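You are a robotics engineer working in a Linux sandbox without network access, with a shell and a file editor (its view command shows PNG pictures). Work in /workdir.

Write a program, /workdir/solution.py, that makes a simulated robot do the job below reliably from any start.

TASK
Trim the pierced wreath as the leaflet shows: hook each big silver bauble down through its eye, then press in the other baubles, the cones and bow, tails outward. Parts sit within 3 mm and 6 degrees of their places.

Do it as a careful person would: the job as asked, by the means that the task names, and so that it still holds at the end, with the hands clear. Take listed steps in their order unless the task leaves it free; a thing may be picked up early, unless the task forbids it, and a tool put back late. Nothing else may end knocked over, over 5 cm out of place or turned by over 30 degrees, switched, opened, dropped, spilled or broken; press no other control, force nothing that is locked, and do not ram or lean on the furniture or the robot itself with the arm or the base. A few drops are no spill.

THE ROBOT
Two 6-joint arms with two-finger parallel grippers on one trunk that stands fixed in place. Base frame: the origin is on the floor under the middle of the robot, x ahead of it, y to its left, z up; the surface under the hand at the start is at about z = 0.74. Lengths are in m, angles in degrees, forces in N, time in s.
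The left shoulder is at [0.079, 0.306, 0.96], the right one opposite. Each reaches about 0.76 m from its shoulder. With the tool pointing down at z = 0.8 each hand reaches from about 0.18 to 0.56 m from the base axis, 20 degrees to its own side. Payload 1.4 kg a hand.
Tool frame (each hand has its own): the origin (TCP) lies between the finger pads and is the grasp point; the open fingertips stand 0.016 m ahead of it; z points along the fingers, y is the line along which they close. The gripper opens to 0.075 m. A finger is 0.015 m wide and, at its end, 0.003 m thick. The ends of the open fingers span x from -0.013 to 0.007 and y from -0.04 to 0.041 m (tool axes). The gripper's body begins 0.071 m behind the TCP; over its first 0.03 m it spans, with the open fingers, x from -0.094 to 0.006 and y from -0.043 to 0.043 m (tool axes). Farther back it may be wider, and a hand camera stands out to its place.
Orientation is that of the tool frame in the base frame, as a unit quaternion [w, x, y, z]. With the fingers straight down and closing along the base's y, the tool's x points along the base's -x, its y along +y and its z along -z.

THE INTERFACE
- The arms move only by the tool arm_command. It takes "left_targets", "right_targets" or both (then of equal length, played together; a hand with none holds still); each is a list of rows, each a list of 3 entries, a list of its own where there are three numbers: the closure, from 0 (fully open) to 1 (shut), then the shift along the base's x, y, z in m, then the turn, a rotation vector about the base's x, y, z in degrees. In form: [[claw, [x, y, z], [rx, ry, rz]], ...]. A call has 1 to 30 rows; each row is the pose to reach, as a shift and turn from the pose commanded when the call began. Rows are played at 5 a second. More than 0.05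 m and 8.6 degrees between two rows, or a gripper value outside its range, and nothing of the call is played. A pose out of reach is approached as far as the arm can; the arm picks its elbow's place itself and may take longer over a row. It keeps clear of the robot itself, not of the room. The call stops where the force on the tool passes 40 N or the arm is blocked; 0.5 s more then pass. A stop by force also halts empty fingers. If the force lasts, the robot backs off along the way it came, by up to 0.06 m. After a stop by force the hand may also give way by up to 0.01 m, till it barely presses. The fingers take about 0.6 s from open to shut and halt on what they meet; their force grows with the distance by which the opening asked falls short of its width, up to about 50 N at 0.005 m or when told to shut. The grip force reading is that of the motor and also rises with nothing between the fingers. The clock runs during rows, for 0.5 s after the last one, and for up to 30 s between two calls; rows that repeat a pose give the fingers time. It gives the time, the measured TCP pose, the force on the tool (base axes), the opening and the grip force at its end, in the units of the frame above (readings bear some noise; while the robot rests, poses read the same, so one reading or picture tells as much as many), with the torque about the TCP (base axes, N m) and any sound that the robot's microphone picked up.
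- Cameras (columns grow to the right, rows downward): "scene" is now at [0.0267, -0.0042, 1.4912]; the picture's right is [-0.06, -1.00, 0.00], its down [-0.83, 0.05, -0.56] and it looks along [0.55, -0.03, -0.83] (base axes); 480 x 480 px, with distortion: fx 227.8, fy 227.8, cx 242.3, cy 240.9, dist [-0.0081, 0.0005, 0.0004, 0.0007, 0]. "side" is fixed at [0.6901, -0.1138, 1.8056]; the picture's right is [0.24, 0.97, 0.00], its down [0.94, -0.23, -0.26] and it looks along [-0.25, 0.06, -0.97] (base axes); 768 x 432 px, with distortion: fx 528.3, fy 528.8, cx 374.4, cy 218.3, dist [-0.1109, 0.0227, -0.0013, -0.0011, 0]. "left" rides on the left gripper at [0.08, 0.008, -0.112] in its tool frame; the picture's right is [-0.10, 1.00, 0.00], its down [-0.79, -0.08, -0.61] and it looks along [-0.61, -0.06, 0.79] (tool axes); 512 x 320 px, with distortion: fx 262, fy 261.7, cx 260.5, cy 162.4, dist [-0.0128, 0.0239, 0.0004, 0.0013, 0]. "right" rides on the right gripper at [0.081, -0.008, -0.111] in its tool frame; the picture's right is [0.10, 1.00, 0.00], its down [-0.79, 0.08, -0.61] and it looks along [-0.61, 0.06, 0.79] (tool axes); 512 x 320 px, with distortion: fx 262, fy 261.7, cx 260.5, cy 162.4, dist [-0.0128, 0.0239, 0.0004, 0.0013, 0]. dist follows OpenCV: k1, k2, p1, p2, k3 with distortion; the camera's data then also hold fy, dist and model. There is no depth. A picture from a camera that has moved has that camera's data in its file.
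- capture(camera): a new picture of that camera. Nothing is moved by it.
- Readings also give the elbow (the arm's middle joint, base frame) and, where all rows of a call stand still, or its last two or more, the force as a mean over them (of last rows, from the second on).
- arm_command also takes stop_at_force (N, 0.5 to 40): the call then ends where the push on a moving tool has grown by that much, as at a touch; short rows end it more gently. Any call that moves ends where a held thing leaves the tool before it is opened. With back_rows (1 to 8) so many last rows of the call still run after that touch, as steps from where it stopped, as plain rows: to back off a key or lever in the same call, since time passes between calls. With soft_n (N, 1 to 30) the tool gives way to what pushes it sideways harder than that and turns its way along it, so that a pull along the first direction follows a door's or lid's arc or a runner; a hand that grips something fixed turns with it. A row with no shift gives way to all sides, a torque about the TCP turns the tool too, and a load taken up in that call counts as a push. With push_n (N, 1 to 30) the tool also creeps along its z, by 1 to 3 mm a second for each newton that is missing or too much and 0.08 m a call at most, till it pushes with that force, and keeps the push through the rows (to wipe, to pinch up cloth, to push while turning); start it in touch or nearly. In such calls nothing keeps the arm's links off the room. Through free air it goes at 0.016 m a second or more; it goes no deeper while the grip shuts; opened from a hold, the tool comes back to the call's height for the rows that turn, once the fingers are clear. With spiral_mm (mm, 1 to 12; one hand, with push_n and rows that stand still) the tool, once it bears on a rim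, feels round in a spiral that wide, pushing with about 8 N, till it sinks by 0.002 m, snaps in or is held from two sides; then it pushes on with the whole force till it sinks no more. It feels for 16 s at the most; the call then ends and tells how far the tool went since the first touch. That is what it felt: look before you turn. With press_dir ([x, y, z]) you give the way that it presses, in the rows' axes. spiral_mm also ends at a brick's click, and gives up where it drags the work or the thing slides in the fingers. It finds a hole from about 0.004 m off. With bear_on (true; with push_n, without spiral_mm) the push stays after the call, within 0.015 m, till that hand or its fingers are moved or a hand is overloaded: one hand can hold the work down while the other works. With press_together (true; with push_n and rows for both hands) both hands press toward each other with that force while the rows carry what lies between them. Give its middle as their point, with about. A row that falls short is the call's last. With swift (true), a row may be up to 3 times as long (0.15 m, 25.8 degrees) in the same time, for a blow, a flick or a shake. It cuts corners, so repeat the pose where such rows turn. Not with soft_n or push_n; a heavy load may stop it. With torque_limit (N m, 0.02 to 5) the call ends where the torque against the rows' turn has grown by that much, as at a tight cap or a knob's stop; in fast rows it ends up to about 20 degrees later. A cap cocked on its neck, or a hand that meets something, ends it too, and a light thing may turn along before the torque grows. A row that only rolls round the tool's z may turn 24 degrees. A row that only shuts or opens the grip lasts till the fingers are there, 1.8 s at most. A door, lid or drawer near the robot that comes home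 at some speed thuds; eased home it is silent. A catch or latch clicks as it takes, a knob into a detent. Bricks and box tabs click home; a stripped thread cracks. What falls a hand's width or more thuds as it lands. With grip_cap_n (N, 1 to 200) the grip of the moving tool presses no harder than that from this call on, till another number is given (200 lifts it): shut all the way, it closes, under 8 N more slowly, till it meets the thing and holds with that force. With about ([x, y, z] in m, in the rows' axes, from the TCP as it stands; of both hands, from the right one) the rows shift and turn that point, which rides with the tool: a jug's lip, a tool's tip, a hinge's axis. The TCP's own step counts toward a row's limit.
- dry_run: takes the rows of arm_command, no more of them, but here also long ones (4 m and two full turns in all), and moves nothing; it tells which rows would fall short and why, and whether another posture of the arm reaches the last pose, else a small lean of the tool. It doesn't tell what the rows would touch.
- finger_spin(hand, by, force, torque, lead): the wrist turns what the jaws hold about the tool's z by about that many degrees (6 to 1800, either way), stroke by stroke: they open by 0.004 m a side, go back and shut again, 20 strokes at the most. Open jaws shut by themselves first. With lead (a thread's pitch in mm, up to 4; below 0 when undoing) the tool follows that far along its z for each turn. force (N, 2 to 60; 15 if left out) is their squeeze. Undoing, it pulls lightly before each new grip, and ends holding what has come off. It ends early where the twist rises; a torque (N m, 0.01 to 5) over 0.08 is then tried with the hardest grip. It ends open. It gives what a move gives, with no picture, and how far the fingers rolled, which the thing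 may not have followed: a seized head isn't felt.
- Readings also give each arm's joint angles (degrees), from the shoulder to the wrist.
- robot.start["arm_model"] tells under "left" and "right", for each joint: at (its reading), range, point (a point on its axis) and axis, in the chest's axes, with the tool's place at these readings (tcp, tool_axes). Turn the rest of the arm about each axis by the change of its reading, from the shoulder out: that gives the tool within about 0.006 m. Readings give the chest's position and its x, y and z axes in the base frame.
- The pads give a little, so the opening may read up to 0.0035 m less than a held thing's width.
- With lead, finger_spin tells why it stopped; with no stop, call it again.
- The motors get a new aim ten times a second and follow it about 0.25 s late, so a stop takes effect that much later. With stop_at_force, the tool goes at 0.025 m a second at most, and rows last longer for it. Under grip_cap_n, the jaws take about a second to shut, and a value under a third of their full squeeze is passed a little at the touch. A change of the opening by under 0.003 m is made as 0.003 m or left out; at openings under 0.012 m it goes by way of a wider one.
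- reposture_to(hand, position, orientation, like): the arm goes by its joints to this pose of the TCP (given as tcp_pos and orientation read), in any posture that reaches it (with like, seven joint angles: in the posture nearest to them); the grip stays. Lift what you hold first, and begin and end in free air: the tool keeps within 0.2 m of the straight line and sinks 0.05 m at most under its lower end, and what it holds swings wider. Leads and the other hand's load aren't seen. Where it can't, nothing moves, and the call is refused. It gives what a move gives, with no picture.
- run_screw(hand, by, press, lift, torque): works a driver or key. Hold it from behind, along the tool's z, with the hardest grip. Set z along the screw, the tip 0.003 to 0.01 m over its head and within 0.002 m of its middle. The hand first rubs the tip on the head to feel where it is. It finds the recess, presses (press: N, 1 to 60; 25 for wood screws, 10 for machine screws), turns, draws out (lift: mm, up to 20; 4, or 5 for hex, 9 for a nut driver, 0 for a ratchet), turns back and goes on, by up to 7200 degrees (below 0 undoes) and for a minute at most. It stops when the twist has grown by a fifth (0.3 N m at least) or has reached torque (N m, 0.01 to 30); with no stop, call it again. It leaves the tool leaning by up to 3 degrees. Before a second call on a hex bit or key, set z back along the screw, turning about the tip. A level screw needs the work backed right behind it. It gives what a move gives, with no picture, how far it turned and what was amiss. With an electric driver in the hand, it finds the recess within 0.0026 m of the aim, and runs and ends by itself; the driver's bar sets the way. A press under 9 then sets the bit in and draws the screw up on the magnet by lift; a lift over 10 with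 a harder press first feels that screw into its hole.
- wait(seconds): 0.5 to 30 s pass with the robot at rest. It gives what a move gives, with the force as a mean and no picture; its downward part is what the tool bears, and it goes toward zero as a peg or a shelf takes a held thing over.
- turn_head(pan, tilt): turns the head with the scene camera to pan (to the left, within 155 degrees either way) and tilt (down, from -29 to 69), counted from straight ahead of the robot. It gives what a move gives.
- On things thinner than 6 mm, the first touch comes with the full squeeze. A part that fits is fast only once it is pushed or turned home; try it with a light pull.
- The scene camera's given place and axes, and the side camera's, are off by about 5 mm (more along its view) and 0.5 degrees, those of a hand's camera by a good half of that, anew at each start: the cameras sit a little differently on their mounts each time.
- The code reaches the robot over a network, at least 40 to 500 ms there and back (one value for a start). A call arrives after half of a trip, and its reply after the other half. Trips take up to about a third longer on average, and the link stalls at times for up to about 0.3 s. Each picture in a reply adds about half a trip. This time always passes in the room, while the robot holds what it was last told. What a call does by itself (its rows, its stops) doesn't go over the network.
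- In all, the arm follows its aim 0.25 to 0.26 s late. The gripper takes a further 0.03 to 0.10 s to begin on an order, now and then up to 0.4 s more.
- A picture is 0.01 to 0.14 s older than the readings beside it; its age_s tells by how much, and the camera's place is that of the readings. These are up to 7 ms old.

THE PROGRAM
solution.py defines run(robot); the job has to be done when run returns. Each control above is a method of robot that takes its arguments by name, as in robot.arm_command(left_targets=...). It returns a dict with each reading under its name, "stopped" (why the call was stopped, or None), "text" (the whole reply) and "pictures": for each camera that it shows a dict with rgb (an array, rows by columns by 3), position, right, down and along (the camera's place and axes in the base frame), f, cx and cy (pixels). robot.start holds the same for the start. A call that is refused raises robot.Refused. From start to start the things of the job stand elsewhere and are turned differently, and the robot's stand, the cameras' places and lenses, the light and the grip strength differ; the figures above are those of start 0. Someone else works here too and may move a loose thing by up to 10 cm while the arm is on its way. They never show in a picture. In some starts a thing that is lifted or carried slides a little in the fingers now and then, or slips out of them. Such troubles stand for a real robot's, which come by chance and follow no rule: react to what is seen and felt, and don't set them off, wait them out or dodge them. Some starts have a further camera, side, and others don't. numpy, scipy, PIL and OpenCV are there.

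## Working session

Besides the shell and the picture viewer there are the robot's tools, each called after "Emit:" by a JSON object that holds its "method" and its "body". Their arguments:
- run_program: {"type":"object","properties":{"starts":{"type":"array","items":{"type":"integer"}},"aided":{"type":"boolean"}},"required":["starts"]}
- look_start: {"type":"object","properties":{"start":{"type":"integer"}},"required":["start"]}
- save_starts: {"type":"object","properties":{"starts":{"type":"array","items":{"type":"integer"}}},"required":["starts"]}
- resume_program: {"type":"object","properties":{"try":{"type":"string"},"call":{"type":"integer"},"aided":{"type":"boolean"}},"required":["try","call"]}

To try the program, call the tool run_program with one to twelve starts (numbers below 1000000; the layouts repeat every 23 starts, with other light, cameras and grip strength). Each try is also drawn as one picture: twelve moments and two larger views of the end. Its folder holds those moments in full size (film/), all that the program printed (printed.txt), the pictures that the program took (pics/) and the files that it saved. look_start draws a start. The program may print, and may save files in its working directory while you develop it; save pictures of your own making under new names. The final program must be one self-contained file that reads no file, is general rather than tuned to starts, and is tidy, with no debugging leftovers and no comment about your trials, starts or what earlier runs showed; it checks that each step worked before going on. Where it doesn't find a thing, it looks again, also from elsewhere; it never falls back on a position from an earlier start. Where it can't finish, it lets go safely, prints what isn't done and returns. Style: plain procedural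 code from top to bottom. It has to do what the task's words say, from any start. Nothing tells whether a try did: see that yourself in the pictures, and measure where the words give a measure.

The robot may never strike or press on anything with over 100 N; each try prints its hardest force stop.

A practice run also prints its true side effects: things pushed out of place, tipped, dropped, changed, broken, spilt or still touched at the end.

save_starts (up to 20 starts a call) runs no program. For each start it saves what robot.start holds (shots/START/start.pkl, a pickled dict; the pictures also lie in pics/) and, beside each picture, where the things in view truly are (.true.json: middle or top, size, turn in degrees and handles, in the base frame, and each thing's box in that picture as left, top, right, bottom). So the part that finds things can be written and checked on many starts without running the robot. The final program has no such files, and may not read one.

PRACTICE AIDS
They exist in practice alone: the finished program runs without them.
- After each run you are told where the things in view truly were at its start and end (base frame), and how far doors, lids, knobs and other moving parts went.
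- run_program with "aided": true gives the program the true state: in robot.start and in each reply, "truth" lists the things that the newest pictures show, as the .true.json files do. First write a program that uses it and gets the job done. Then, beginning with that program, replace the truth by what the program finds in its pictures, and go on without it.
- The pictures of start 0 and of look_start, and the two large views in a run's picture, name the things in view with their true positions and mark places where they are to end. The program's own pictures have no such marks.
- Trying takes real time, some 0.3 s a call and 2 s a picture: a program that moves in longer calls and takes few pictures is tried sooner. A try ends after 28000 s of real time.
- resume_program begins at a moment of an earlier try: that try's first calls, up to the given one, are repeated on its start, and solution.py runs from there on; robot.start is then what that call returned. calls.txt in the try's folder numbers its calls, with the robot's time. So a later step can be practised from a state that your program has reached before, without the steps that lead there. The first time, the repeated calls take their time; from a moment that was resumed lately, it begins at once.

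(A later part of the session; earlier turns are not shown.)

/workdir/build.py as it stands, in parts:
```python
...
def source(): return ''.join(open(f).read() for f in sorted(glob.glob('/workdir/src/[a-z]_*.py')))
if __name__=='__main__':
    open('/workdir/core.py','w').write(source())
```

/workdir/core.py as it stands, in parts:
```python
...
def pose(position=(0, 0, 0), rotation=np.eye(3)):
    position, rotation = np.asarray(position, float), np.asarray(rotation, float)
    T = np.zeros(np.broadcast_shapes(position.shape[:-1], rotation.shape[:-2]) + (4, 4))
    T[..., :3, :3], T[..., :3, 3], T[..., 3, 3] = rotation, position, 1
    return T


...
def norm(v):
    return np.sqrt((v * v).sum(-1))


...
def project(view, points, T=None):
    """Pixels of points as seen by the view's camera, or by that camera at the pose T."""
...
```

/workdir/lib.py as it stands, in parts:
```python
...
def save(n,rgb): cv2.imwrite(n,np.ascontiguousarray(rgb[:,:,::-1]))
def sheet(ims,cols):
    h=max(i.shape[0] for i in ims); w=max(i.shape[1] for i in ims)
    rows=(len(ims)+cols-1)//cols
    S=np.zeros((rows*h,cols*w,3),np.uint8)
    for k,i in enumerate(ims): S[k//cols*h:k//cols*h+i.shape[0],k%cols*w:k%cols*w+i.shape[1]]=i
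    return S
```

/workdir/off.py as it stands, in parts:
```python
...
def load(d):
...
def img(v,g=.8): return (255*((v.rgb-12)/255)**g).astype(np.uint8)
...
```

Emit:
{"method": "run_program", "body": {"starts": [1,2,5,7,9,10,12,20], "aided": true}}

```text
start 1: the program ran to its end; ended at 499 s after 205 calls; force stops 0; side effects: none; picture: runs/015_start1/film.png
truly, at the start (base frame, m): pierced wreath middle [0.467, 0.087, 0.756], turned -90.0 degrees; big eyed bauble middle [0.365, 0.398, 0.786], turned -148.0 degrees; big eyed bauble middle [0.44, 0.399, 0.786], turned -148.0 degrees; big eyed bauble middle [0.515, 0.401, 0.786], turned -148.0 degrees; beaded wreath hook middle [0.263, 0.188, 0.744], turned 53.0 degrees; capless red bauble middle [0.392, -0.299, 0.759], turned 92.0 degrees; capless gold bauble middle [0.677, -0.237, 0.758], turned -15.0 degrees; beaded wreath hook middle [0.302, 0.304, 0.744], turned 29.0 degrees; capless red bauble middle [0.475, -0.116, 0.764], turned 87.0 degrees; capless gold bauble middle [0.392, -0.238, 0.782], turned -90.0 degrees; beaded wreath hook middle [0.617, 0.364, 0.744], turned 111.0 degrees; capless red bauble middle [0.285, -0.315, 0.758], turned 83.0 degrees; capless gold bauble middle [0.559, -0.315, 0.758], turned -61.0 degrees; stemmed pine cone middle [0.342, -0.127, 0.777], turned 101.0 degrees; stemmed pine cone middle [0.461, -0.31, 0.753], turned 90.0 degrees; velvet bow middle [0.56, -0.202, 0.77], turned -90.0 degrees
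truly, at the end (base frame, m): pierced wreath middle [0.467, 0.087, 0.756], turned -90.0 degrees; big eyed bauble middle [0.365, 0.398, 0.786], turned -148.0 degrees; big eyed bauble middle [0.44, 0.399, 0.786], turned -148.0 degrees; big eyed bauble middle [0.515, 0.401, 0.786], turned -148.0 degrees; beaded wreath hook middle [0.263, 0.188, 0.744], turned 53.0 degrees; capless red bauble middle [0.392, -0.299, 0.759], turned 92.0 degrees; capless gold bauble middle [0.677, -0.237, 0.758], turned -15.0 degrees; beaded wreath hook middle [0.302, 0.304, 0.744], turned 29.0 degrees; capless red bauble middle [0.475, -0.116, 0.764], turned 87.0 degrees; capless gold bauble middle [0.392, -0.238, 0.782], turned -90.0 degrees; beaded wreath hook middle [0.617, 0.364, 0.744], turned 111.0 degrees; capless red bauble middle [0.285, -0.315, 0.758], turned 83.0 degrees; capless gold bauble middle [0.559, -0.315, 0.758], turned -61.0 degrees; stemmed pine cone middle [0.342, -0.127, 0.777], turned 101.0 degrees; stemmed pine cone middle [0.461, -0.31, 0.753], turned 90.0 degrees; velvet bow middle [0.56, -0.202, 0.77], turned -90.0 degrees
no free way for the right arm
W 15 48 303.4645621776581 9.289871929

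start 2: the program ran to its end; ended at 484 s after 206 calls; force stops 0; side effects: none; picture: runs/015_start2/film.png
truly, at the start (base frame, m): pierced wreath middle [0.417, -0.063, 0.756], turned -90.0 degrees; big eyed bauble middle [0.329, 0.244, 0.786], turned -149.0 degrees; big eyed bauble middle [0.404, 0.245, 0.786], turned -149.0 degrees; big eyed bauble middle [0.479, 0.245, 0.786], turned -149.0 degrees; beaded wreath hook middle [0.215, 0.219, 0.744], turned 114.0 degrees; capless red bauble middle [0.389, -0.444, 0.758], turned 159.0 degrees; capless gold bauble middle [0.589, -0.364, 0.758], turned -10.0 degrees; beaded wreath hook middle [0.233, 0.128, 0.744], turned -101.0 degrees; capless red bauble middle [0.235, -0.436, 0.758], turned -31.0 degrees; capless gold bauble middle [0.212, -0.322, 0.758], turned -157.0 degrees; beaded wreath hook middle [0.221, 0.0, 0.744], turned 33.0 degrees; capless red bauble middle [0.404, -0.316, 0.782], turned -90.0 degrees; capless gold bauble middle [0.305, -0.448, 0.758], turned 69.0 degrees; stemmed pine cone middle [0.482, -0.267, 0.753], turned 85.0 degrees; stemmed pine cone middle [0.604, -0.301, 0.753], turned 13.0 degrees; velvet bow middle [0.535, -0.5, 0.754], turned 10.0 degrees
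truly, at the end (base frame, m): pierced wreath middle [0.417, -0.063, 0.756], turned -90.0 degrees; big eyed bauble middle [0.329, 0.244, 0.786], turned -149.0 degrees; big eyed bauble middle [0.404, 0.245, 0.786], turned -149.0 degrees; big eyed bauble middle [0.479, 0.245, 0.786], turned -149.0 degrees; beaded wreath hook middle [0.215, 0.219, 0.744], turned 114.0 degrees; capless red bauble middle [0.389, -0.444, 0.758], turned 159.0 degrees; capless gold bauble middle [0.589, -0.364, 0.758], turned -10.0 degrees; beaded wreath hook middle [0.233, 0.128, 0.744], turned -101.0 degrees; capless red bauble middle [0.235, -0.436, 0.758], turned -31.0 degrees; capless gold bauble middle [0.212, -0.322, 0.758], turned -157.0 degrees; beaded wreath hook middle [0.221, 0.0, 0.744], turned 33.0 degrees; capless red bauble middle [0.404, -0.316, 0.782], turned -90.0 degrees; capless gold bauble middle [0.305, -0.448, 0.758], turned 69.0 degrees; stemmed pine cone middle [0.482, -0.267, 0.753], turned 85.0 degrees; stemmed pine cone middle [0.604, -0.301, 0.753], turned 13.0 degrees; velvet bow middle [0.535, -0.5, 0.754], turned 10.0 degrees
W 15 48 301.5237281322479 9.982843943

start 5: the program ran to its end; ended at 522 s after 208 calls; force stops 0; side effects: none; picture: runs/015_start5/film.png
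truly, at the start (base frame, m): pierced wreath middle [0.467, -0.063, 0.756], turned -90.0 degrees; big eyed bauble middle [0.346, 0.26, 0.786], turned -149.0 degrees; big eyed bauble middle [0.421, 0.26, 0.786], turned -149.0 degrees; big eyed bauble middle [0.496, 0.26, 0.786], turned -149.0 degrees; beaded wreath hook middle [0.269, 0.231, 0.744], turned 88.0 degrees; capless red bauble middle [0.37, -0.219, 0.762], turned 112.0 degrees; capless gold bauble middle [0.274, -0.365, 0.758], turned 92.0 degrees; beaded wreath hook middle [0.485, 0.132, 0.744], turned 9.0 degrees; capless red bauble middle [0.392, -0.317, 0.782], turned -90.0 degrees; capless gold bauble middle [0.392, -0.389, 0.782], turned -90.0 degrees; beaded wreath hook middle [0.371, 0.338, 0.744], turned 117.0 degrees; capless red bauble middle [0.611, -0.264, 0.758], turned 174.0 degrees; capless gold bauble middle [0.353, -0.46, 0.758], turned -151.0 degrees; stemmed pine cone middle [0.525, -0.495, 0.753], turned -53.0 degrees; stemmed pine cone middle [0.659, -0.412, 0.753], turned 0.0 degrees; velvet bow middle [0.56, -0.353, 0.77], turned -90.0 degrees
truly, at the end (base frame, m): pierced wreath middle [0.467, -0.063, 0.756], turned -90.0 degrees; big eyed bauble middle [0.346, 0.26, 0.786], turned -149.0 degrees; big eyed bauble middle [0.421, 0.26, 0.786], turned -149.0 degrees; big eyed bauble middle [0.496, 0.26, 0.786], turned -149.0 degrees; beaded wreath hook middle [0.269, 0.231, 0.744], turned 88.0 degrees; capless red bauble middle [0.37, -0.219, 0.762], turned 112.0 degrees; capless gold bauble middle [0.274, -0.365, 0.758], turned 92.0 degrees; beaded wreath hook middle [0.485, 0.132, 0.744], turned 9.0 degrees; capless red bauble middle [0.392, -0.317, 0.782], turned -90.0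 degrees; capless gold bauble middle [0.392, -0.389, 0.782], turned -90.0 degrees; beaded wreath hook middle [0.371, 0.338, 0.744], turned 117.0 degrees; capless red bauble middle [0.611, -0.264, 0.758], turned 174.0 degrees; capless gold bauble middle [0.353, -0.46, 0.758], turned -151.0 degrees; stemmed pine cone middle [0.525, -0.495, 0.753], turned -53.0 degrees; stemmed pine cone middle [0.659, -0.412, 0.753], turned 0.0 degrees; velvet bow middle [0.56, -0.353, 0.77], turned -90.0 degrees
W 15 48 311.69896388053894 9.524352414

start 7: the program ran to its end; ended at 513 s after 207 calls; force stops 0; side effects: none; picture: runs/015_start7/film.png
truly, at the start (base frame, m): pierced wreath middle [0.467, -0.063, 0.756], turned -90.0 degrees; big eyed bauble middle [0.348, 0.285, 0.786], turned -151.0 degrees; big eyed bauble middle [0.423, 0.283, 0.786], turned -151.0 degrees; big eyed bauble middle [0.498, 0.281, 0.786], turned -151.0 degrees; beaded wreath hook middle [0.278, 0.158, 0.744], turned -163.0 degrees; capless red bauble middle [0.275, -0.333, 0.758], turned -96.0 degrees; capless gold bauble middle [0.33, -0.389, 0.782], turned -90.0 degrees; beaded wreath hook middle [0.266, -0.022, 0.744], turned -179.0 degrees; capless red bauble middle [0.368, -0.215, 0.764], turned 77.0 degrees; capless gold bauble middle [0.476, -0.476, 0.758], turned -5.0 degrees; beaded wreath hook middle [0.59, 0.168, 0.744], turned 81.0 degrees; capless red bauble middle [0.592, -0.461, 0.758], turned -45.0 degrees; capless gold bauble middle [0.272, -0.458, 0.758], turned 166.0 degrees; stemmed pine cone middle [0.375, -0.486, 0.753], turned 125.0 degrees; stemmed pine cone middle [0.657, -0.372, 0.753], turned 60.0 degrees; velvet bow middle [0.56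, -0.353, 0.77], turned -90.0 degrees
truly, at the end (base frame, m): pierced wreath middle [0.467, -0.063, 0.756], turned -90.0 degrees; big eyed bauble middle [0.348, 0.285, 0.786], turned -151.0 degrees; big eyed bauble middle [0.423, 0.283, 0.786], turned -151.0 degrees; big eyed bauble middle [0.498, 0.281, 0.786], turned -151.0 degrees; beaded wreath hook middle [0.278, 0.158, 0.744], turned -163.0 degrees; capless red bauble middle [0.275, -0.333, 0.758], turned -96.0 degrees; capless gold bauble middle [0.33, -0.389, 0.782], turned -90.0 degrees; beaded wreath hook middle [0.266, -0.022, 0.744], turned -179.0 degrees; capless red bauble middle [0.368, -0.215, 0.764], turned 77.0 degrees; capless gold bauble middle [0.476, -0.476, 0.758], turned -5.0 degrees; beaded wreath hook middle [0.59, 0.168, 0.744], turned 81.0 degrees; capless red bauble middle [0.592, -0.461, 0.758], turned -45.0 degrees; capless gold bauble middle [0.272, -0.458, 0.758], turned 166.0 degrees; stemmed pine cone middle [0.375, -0.486, 0.753], turned 125.0 degrees; stemmed pine cone middle [0.657, -0.372, 0.753], turned 60.0 degrees; velvet bow middle [0.56, -0.353, 0.77], turned -90.0 degrees
W 15 48 309.07262992858887 9.352865741

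start 9: the program ran to its end; ended at 474 s after 205 calls; force stops 0; side effects: none; picture: runs/015_start9/film.png
truly, at the start (base frame, m): pierced wreath middle [0.417, 0.087, 0.756], turned -90.0 degrees; big eyed bauble middle [0.28, 0.414, 0.786], turned -141.0 degrees; big eyed bauble middle [0.354, 0.424, 0.786], turned -141.0 degrees; big eyed bauble middle [0.429, 0.434, 0.786], turned -141.0 degrees; beaded wreath hook middle [0.268, 0.269, 0.744], turned -84.0 degrees; capless red bauble middle [0.228, -0.13, 0.758], turned 89.0 degrees; capless gold bauble middle [0.274, -0.344, 0.758], turned -150.0 degrees; beaded wreath hook middle [0.433, 0.311, 0.744], turned 92.0 degrees; capless red bauble middle [0.342, -0.166, 0.782], turned -90.0 degrees; capless gold bauble middle [0.371, -0.305, 0.758], turned 82.0 degrees; beaded wreath hook middle [0.632, 0.469, 0.744], turned 173.0 degrees; capless red bauble middle [0.527, -0.313, 0.758], turned 41.0 degrees; capless gold bauble middle [0.598, -0.238, 0.758], turned -87.0 degrees; stemmed pine cone middle [0.469, -0.117, 0.753], turned -101.0 degrees; stemmed pine cone middle [0.305, -0.115, 0.753], turned -96.0 degrees; velvet bow middle [0.51, -0.203, 0.77], turned -90.0 degrees
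truly, at the end (base frame, m): pierced wreath middle [0.417, 0.087, 0.756], turned -90.0 degrees; big eyed bauble middle [0.28, 0.414, 0.786], turned -141.0 degrees; big eyed bauble middle [0.354, 0.424, 0.786], turned -141.0 degrees; big eyed bauble middle [0.429, 0.434, 0.786], turned -141.0 degrees; beaded wreath hook middle [0.268, 0.269, 0.744], turned -84.0 degrees; capless red bauble middle [0.228, -0.13, 0.758], turned 89.0 degrees; capless gold bauble middle [0.274, -0.344, 0.758], turned -150.0 degrees; beaded wreath hook middle [0.433, 0.311, 0.744], turned 92.0 degrees; capless red bauble middle [0.342, -0.166, 0.782], turned -90.0 degrees; capless gold bauble middle [0.371, -0.305, 0.758], turned 82.0 degrees; beaded wreath hook middle [0.632, 0.469, 0.744], turned 173.0 degrees; capless red bauble middle [0.527, -0.313, 0.758], turned 41.0 degrees; capless gold bauble middle [0.598, -0.238, 0.758], turned -87.0 degrees; stemmed pine cone middle [0.469, -0.117, 0.753], turned -101.0 degrees; stemmed pine cone middle [0.305, -0.115, 0.753], turned -96.0 degrees; velvet bow middle [0.51, -0.203, 0.77], turned -90.0 degrees
W 15 48 309.1756284236908 9.959513268

start 10: the program ran to its end; ended at 454 s after 206 calls; force stops 0; side effects: none; picture: runs/015_start10/film.png
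truly, at the start (base frame, m): pierced wreath middle [0.417, -0.063, 0.756], turned -90.0 degrees; big eyed bauble middle [0.296, 0.26, 0.786], turned -149.0 degrees; big eyed bauble middle [0.371, 0.26, 0.786], turned -149.0 degrees; big eyed bauble middle [0.446, 0.26, 0.786], turned -149.0 degrees; beaded wreath hook middle [0.546, 0.141, 0.744], turned -157.0 degrees; capless red bauble middle [0.33, -0.448, 0.758], turned 75.0 degrees; capless gold bauble middle [0.275, -0.185, 0.758], turned -66.0 degrees; beaded wreath hook middle [0.248, 0.147, 0.744], turned 88.0 degrees; capless red bauble middle [0.342, -0.316, 0.782], turned -90.0 degrees; capless gold bauble middle [0.342, -0.388, 0.782], turned -90.0 degrees; beaded wreath hook middle [0.416, 0.325, 0.744], turned -105.0 degrees; capless red bauble middle [0.404, -0.316, 0.782], turned -90.0 degrees; capless gold bauble middle [0.61, -0.351, 0.758], turned 12.0 degrees; stemmed pine cone middle [0.521, -0.471, 0.753], turned -102.0 degrees; stemmed pine cone middle [0.432, -0.488, 0.753], turned 72.0 degrees; velvet bow middle [0.51, -0.352, 0.77], turned -90.0 degrees
truly, at the end (base frame, m): pierced wreath middle [0.417, -0.063, 0.756], turned -90.0 degrees; big eyed bauble middle [0.296, 0.26, 0.786], turned -149.0 degrees; big eyed bauble middle [0.371, 0.26, 0.786], turned -149.0 degrees; big eyed bauble middle [0.446, 0.26, 0.786], turned -149.0 degrees; beaded wreath hook middle [0.546, 0.141, 0.744], turned -157.0 degrees; capless red bauble middle [0.33, -0.448, 0.758], turned 75.0 degrees; capless gold bauble middle [0.275, -0.185, 0.758], turned -66.0 degrees; beaded wreath hook middle [0.248, 0.147, 0.744], turned 88.0 degrees; capless red bauble middle [0.342, -0.316, 0.782], turned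 -90.0 degrees; capless gold bauble middle [0.342, -0.388, 0.782], turned -90.0 degrees; beaded wreath hook middle [0.416, 0.325, 0.744], turned -105.0 degrees; capless red bauble middle [0.404, -0.316, 0.782], turned -90.0 degrees; capless gold bauble middle [0.61, -0.351, 0.758], turned 12.0 degrees; stemmed pine cone middle [0.521, -0.471, 0.753], turned -102.0 degrees; stemmed pine cone middle [0.432, -0.488, 0.753], turned 72.0 degrees; velvet bow middle [0.51, -0.352, 0.77], turned -90.0 degrees
W 15 48 300.8371570110321 9.28090936

start 12: the program ran to its end; ended at 491 s after 210 calls; force stops 0; side effects: none; picture: runs/015_start12/film.png
truly, at the start (base frame, m): pierced wreath middle [0.417, 0.037, 0.756], turned -90.0 degrees; big eyed bauble middle [0.296, 0.36, 0.786], turned -149.0 degrees; big eyed bauble middle [0.371, 0.36, 0.786], turned -149.0 degrees; big eyed bauble middle [0.446, 0.36, 0.786], turned -149.0 degrees; beaded wreath hook middle [0.419, 0.23, 0.744], turned -65.0 degrees; capless red bauble middle [0.253, -0.208, 0.782], turned -86.0 degrees; capless gold bauble middle [0.232, -0.409, 0.758], turned 75.0 degrees; beaded wreath hook middle [0.236, 0.257, 0.744], turned 0.0 degrees; capless red bauble middle [0.375, -0.352, 0.758], turned 87.0 degrees; capless gold bauble middle [0.319, -0.276, 0.782], turned -86.0 degrees; beaded wreath hook middle [0.557, 0.301, 0.744], turned 46.0 degrees; capless red bauble middle [0.377, -0.2, 0.782], turned -86.0 degrees; capless gold bauble middle [0.7, -0.288, 0.758], turned 33.0 degrees; stemmed pine cone middle [0.563, -0.345, 0.753], turned 3.0 degrees; stemmed pine cone middle [0.686, -0.233, 0.753], turned 53.0 degrees; velvet bow middle [0.484, -0.229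, 0.77], turned -86.0 degrees
truly, at the end (base frame, m): pierced wreath middle [0.417, 0.037, 0.756], turned -90.0 degrees; big eyed bauble middle [0.296, 0.36, 0.786], turned -149.0 degrees; big eyed bauble middle [0.371, 0.36, 0.786], turned -149.0 degrees; big eyed bauble middle [0.446, 0.36, 0.786], turned -149.0 degrees; beaded wreath hook middle [0.419, 0.23, 0.744], turned -65.0 degrees; capless red bauble middle [0.253, -0.208, 0.782], turned -86.0 degrees; capless gold bauble middle [0.232, -0.409, 0.758], turned 75.0 degrees; beaded wreath hook middle [0.236, 0.257, 0.744], turned 0.0 degrees; capless red bauble middle [0.375, -0.352, 0.758], turned 87.0 degrees; capless gold bauble middle [0.319, -0.276, 0.782], turned -86.0 degrees; beaded wreath hook middle [0.557, 0.301, 0.744], turned 46.0 degrees; capless red bauble middle [0.377, -0.2, 0.782], turned -86.0 degrees; capless gold bauble middle [0.7, -0.288, 0.758], turned 33.0 degrees; stemmed pine cone middle [0.563, -0.345, 0.753], turned 3.0 degrees; stemmed pine cone middle [0.686, -0.233, 0.753], turned 53.0 degrees; velvet bow middle [0.484, -0.229, 0.77], turned -86.0 degrees
W 15 48 318.66281151771545 9.612370423

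start 20: the program ran to its end; ended at 662 s after 242 calls; force stops 0; side effects: none; picture: runs/015_start20/film.png
truly, at the start (base frame, m): pierced wreath middle [0.417, 0.087, 0.756], turned -90.0 degrees; big eyed bauble middle [0.336, 0.412, 0.786], turned -143.0 degrees; big eyed bauble middle [0.411, 0.42, 0.786], turned -143.0 degrees; big eyed bauble middle [0.485, 0.428, 0.786], turned -143.0 degrees; beaded wreath hook middle [0.256, 0.331, 0.744], turned 16.0 degrees; capless red bauble middle [0.28, -0.166, 0.782], turned -90.0 degrees; capless gold bauble middle [0.381, -0.309, 0.758], turned -50.0 degrees; beaded wreath hook middle [0.268, 0.285, 0.744], turned 81.0 degrees; capless red bauble middle [0.342, -0.166, 0.782], turned -90.0 degrees; capless gold bauble middle [0.342, -0.238, 0.782], turned -90.0 degrees; beaded wreath hook middle [0.504, 0.328, 0.764], turned 35.0 degrees; capless red bauble middle [0.492, -0.084, 0.766], turned 85.0 degrees; capless gold bauble middle [0.262, -0.299, 0.758], turned 57.0 degrees; stemmed pine cone middle [0.387, -0.111, 0.753], turned 70.0 degrees; stemmed pine cone middle [0.494, -0.343, 0.753], turned -109.0 degrees; velvet bow middle [0.599, -0.191, 0.754], turned 21.0 degrees
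truly, at the end (base frame, m): pierced wreath middle [0.417, 0.087, 0.756], turned -90.0 degrees; big eyed bauble middle [0.336, 0.412, 0.786], turned -143.0 degrees; big eyed bauble middle [0.411, 0.42, 0.786], turned -143.0 degrees; big eyed bauble middle [0.485, 0.428, 0.786], turned -143.0 degrees; beaded wreath hook middle [0.256, 0.331, 0.744], turned 16.0 degrees; capless red bauble middle [0.28, -0.166, 0.782], turned -90.0 degrees; capless gold bauble middle [0.381, -0.309, 0.758], turned -50.0 degrees; beaded wreath hook middle [0.268, 0.285, 0.744], turned 81.0 degrees; capless red bauble middle [0.342, -0.166, 0.782], turned -90.0 degrees; capless gold bauble middle [0.342, -0.238, 0.782], turned -90.0 degrees; capless red bauble middle [0.492, -0.084, 0.766], turned 85.0 degrees; capless gold bauble middle [0.262, -0.299, 0.758], turned 57.0 degrees; stemmed pine cone middle [0.387, -0.111, 0.753], turned 70.0 degrees; stemmed pine cone middle [0.494, -0.343, 0.753], turned -109.0 degrees; velvet bow middle [0.599, -0.191, 0.754], turned 21.0 degrees; short fir bough middle [0.355, -0.554, 0.757], turned 0.0 degrees
W 20 68 425.0316114425659 17.444340144
```

```bash
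cd /workdir && cat > crops.py <<'EOF'
from off import *
def crop(v,p,half,size=240):
    u=project(v,np.array([p]))[0]; r=half/norm(p-v.pose[:3,3])*v.focal[0]*1.15
    k=size/(2*r); M=np.array([[k,0,size/2-k*u[0]],[0,k,size/2-k*u[1]]])
    return cv2.warpAffine(img(v),M,(size,size),flags=cv2.INTER_CUBIC),M
if __name__=='__main__':
    name=sys.argv[1]; half=float(sys.argv[2]); ims=[]
    for s in sys.argv[3:]:
        D=load(f'runs/015_start{s}')
        for v,i in zip(D['close'],D['idx']):
            t=D['truth'][i]
            if name in t['name']:
                c=crop(v,np.array(t['centre']),half)[0]; cv2.putText(c,f"{s} {t['yaw']:.0f} {t['tilt']} d{norm(v.pose[:3,3]-t['centre']):.2f}",(2,12),0,.4,(255,255,0)); ims.append(c)
    save('v/a.png',sheet(ims[:30],6))
EOF
python3 crops.py bow 0.06 1 2 5 20 9 12
```

```text
(no output)
```

View /workdir/v/a.png

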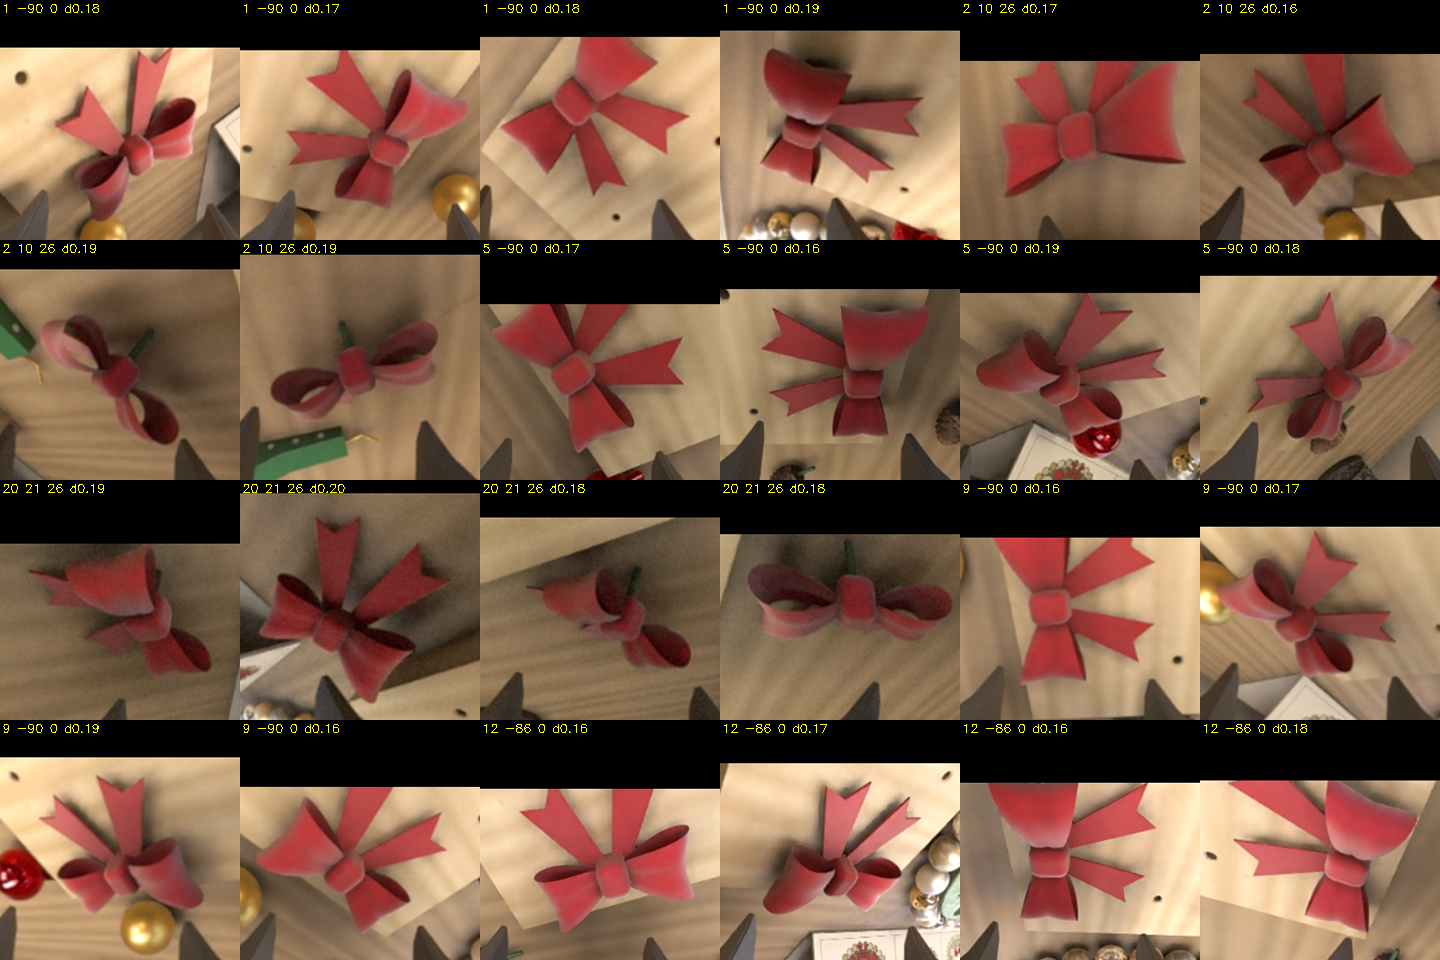

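```bash
cd /workdir && python3 crops.py hook 0.035 1 2 20 && cp v/a.png v/b.png && python3 crops.py cone 0.04 1 2 9 12
```

```text
(no output)
```

View /workdir/v/b.png

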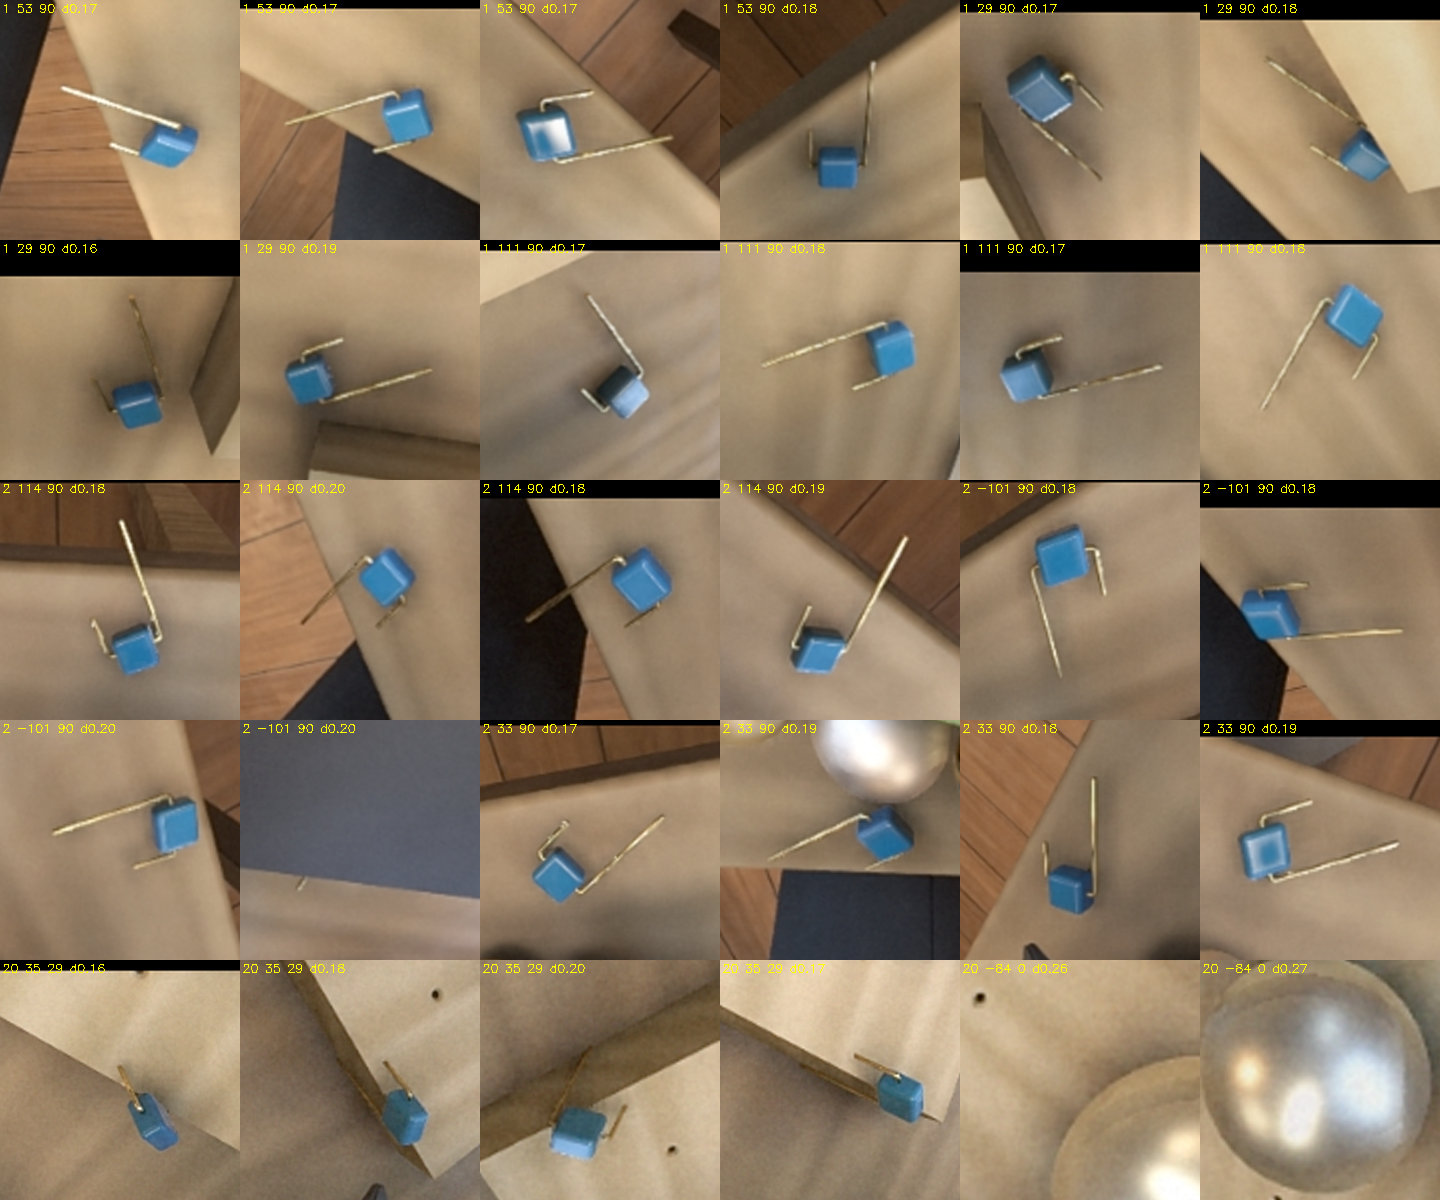

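View /workdir/v/a.png

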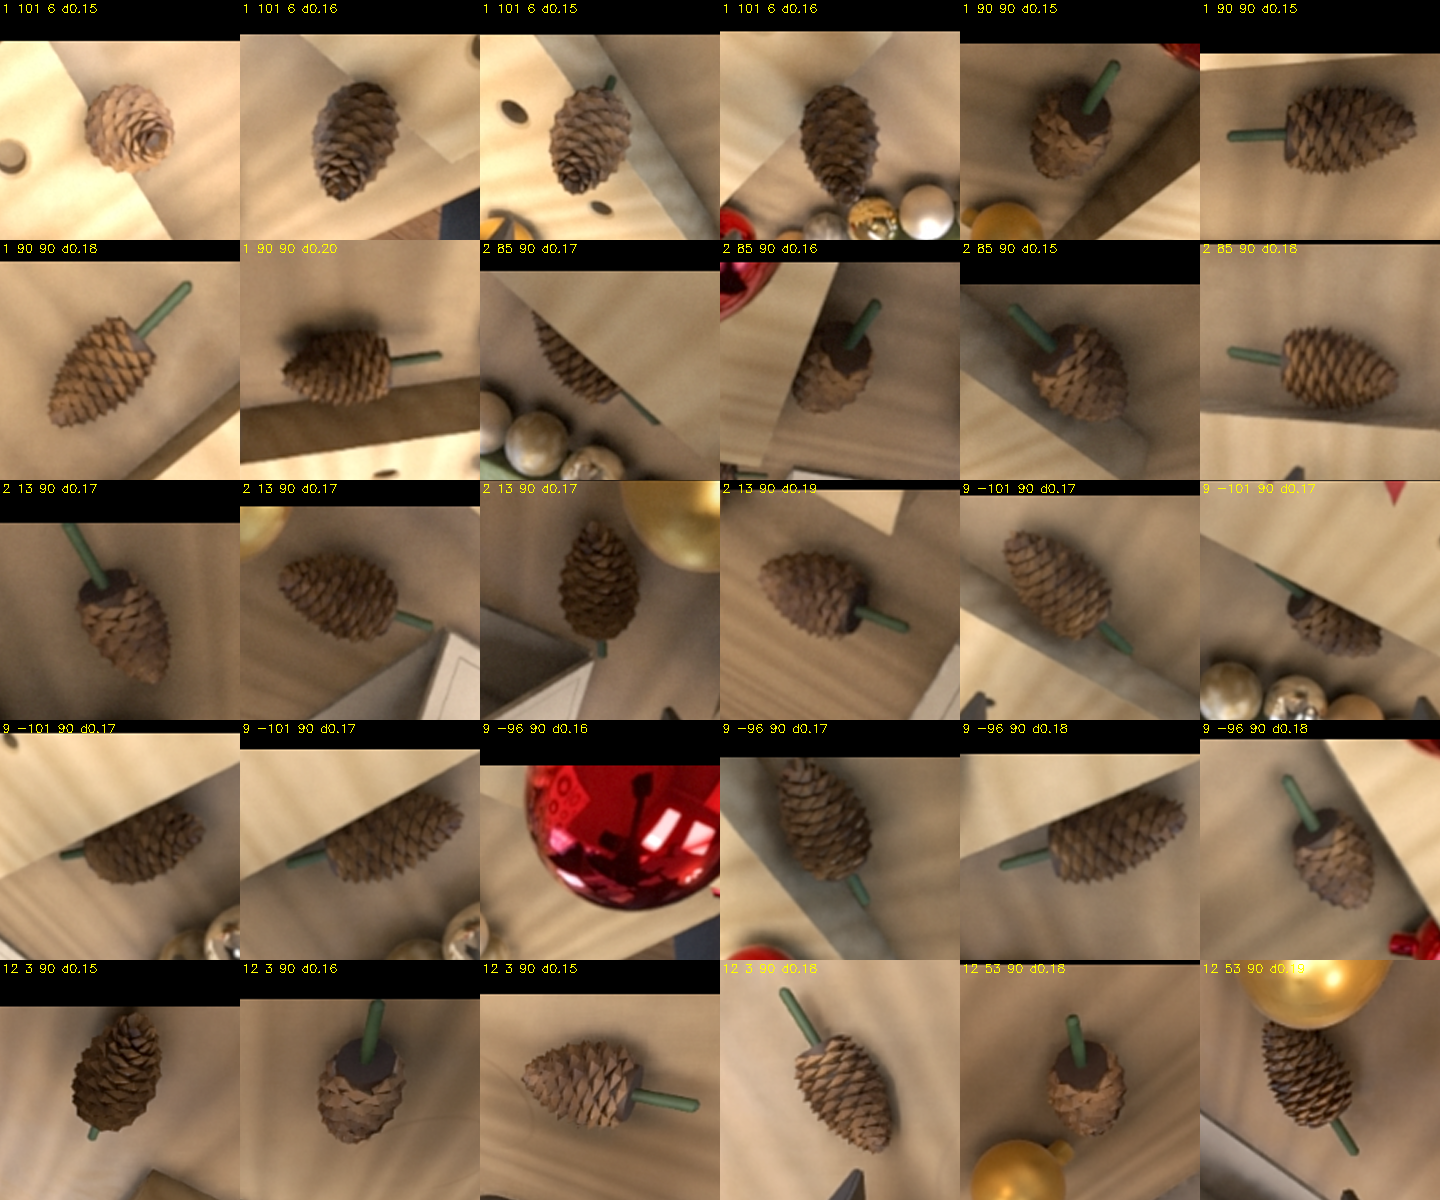

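```bash
cd /workdir && python3 crops.py big 0.05 1 2 12 && cp v/a.png v/b.png && python3 crops.py capless 0.035 1 7 20
```

```text
(no output)
```

View /workdir/v/b.png

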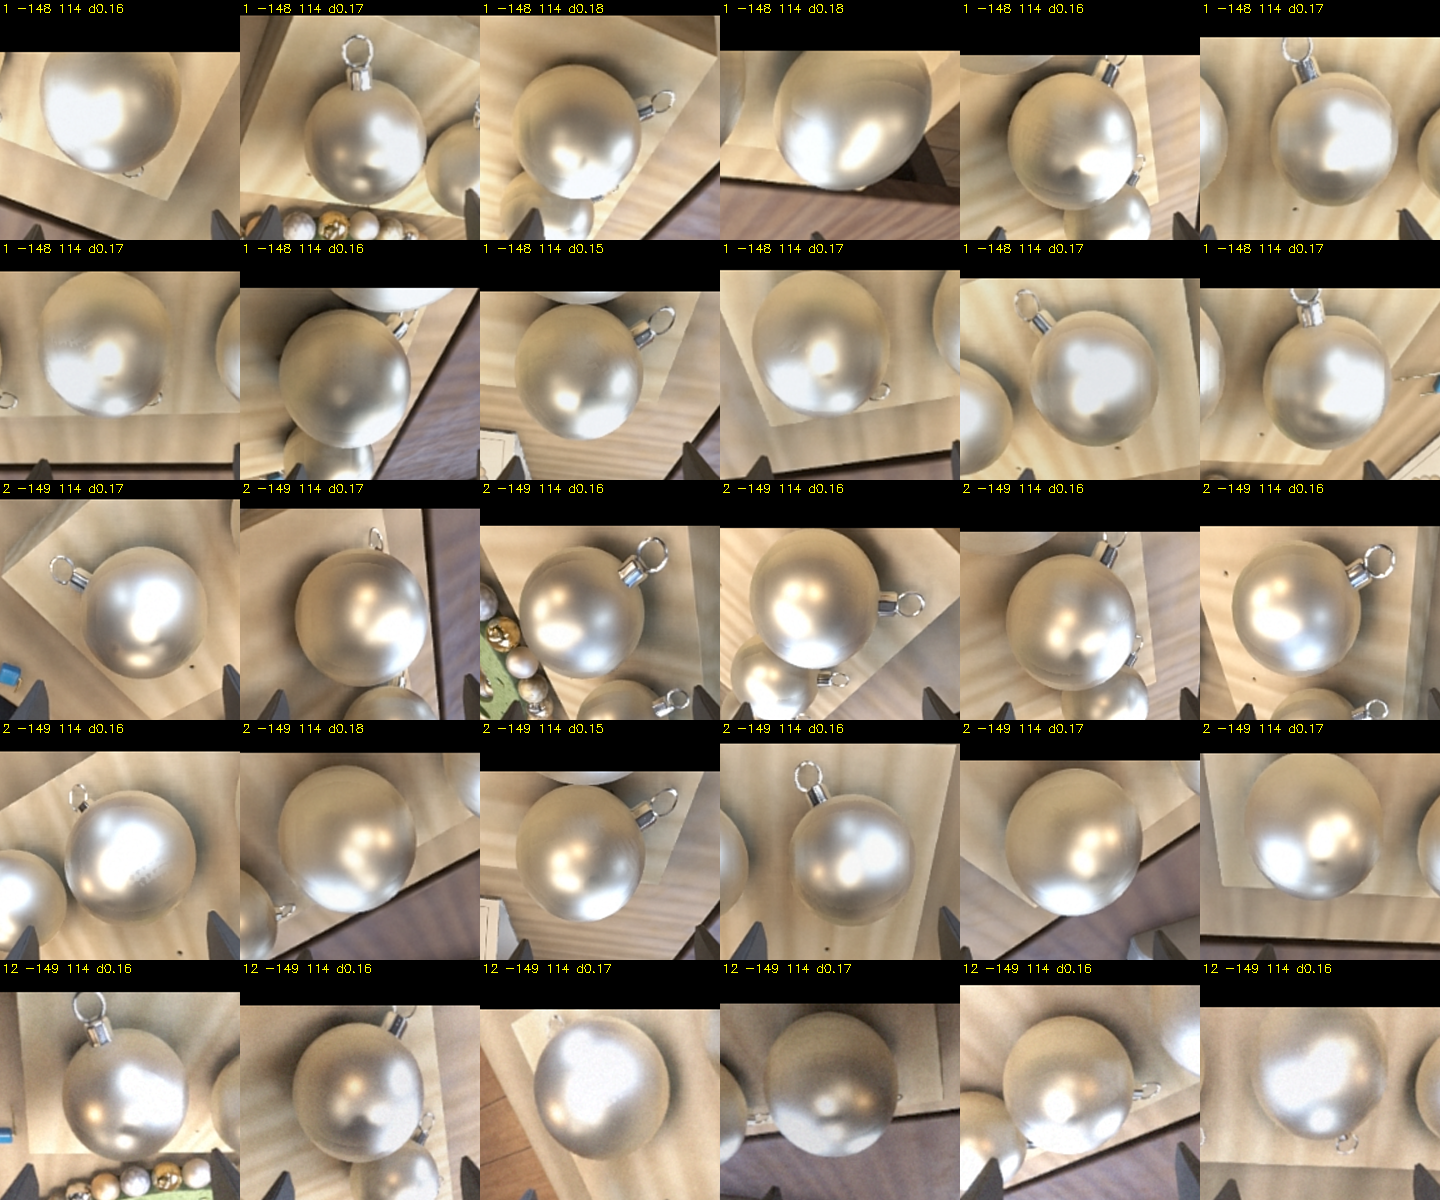

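View /workdir/v/a.png

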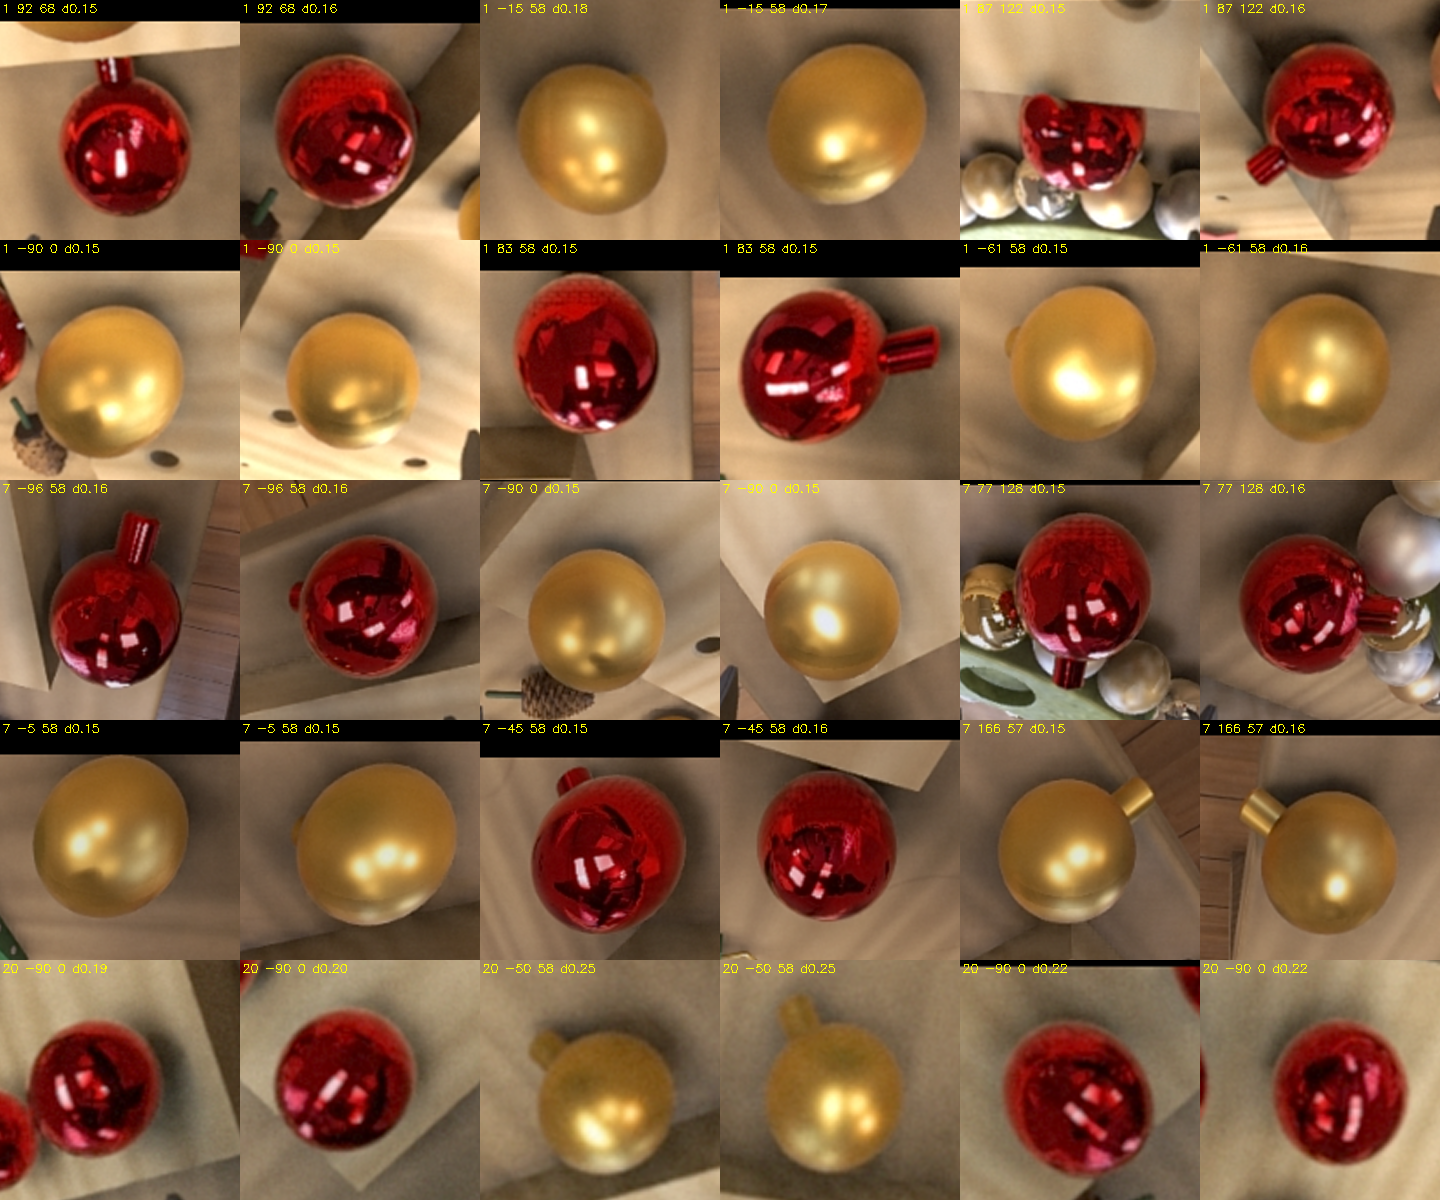

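```bash
cd /workdir && cat > cue.py <<'EOF'
from off import *
from crops import crop
def cues(v):
    L=np.log(cv2.GaussianBlur(v.rgb,(0,0),.7)); R,G,B=L[...,0],L[...,1],L[...,2]
    l=np.log(v.rgb.mean(2)); k=np.ones((5,5),np.uint8); ls=cv2.GaussianBlur(l,(0,0),.6)
    rough=np.abs(ls-cv2.GaussianBlur(l,(0,0),1.8))
    rough=cv2.medianBlur(np.clip(rough*2000,0,255).astype(np.uint8),7)/2000
    ridge=np.maximum(cv2.morphologyEx(ls,cv2.MORPH_TOPHAT,k),cv2.morphologyEx(ls,cv2.MORPH_BLACKHAT,k))
    dark=cv2.medianBlur(np.clip((ls-2.4)*75,0,255).astype(np.uint8),61)/75+2.4-ls
    return dict(red=(R+B-2*G,-.3,1.5),gold=(G-B,.1,.9),blue=(B-R,-.8,.6),green=(G-.75*R-.25*B,-.2,.3),rough=(rough,0,.08),ridge=(ridge,0,.4),dark=(dark,-.2,1.),rg=(R-G,0,.6))
if __name__=='__main__':
    ims=[]
    for s,key,k in((1,'survey',15),(20,'survey',13),(20,'close',50),(12,'survey',14)):
        D=load(f'runs/015_start{s}'); v=D[key][k]
        ims.append(img(v))
        for n in sys.argv[1:]:
            c,a,b=cues(v)[n]; ims.append(cv2.applyColorMap(np.clip((c-a)/(b-a)*255,0,255).astype(np.uint8),cv2.COLORMAP_JET)[...,::-1])
    save('v/a.png',sheet(ims,len(sys.argv)))
EOF
python3 cue.py rough dark rg
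```

```text
(no output)
```

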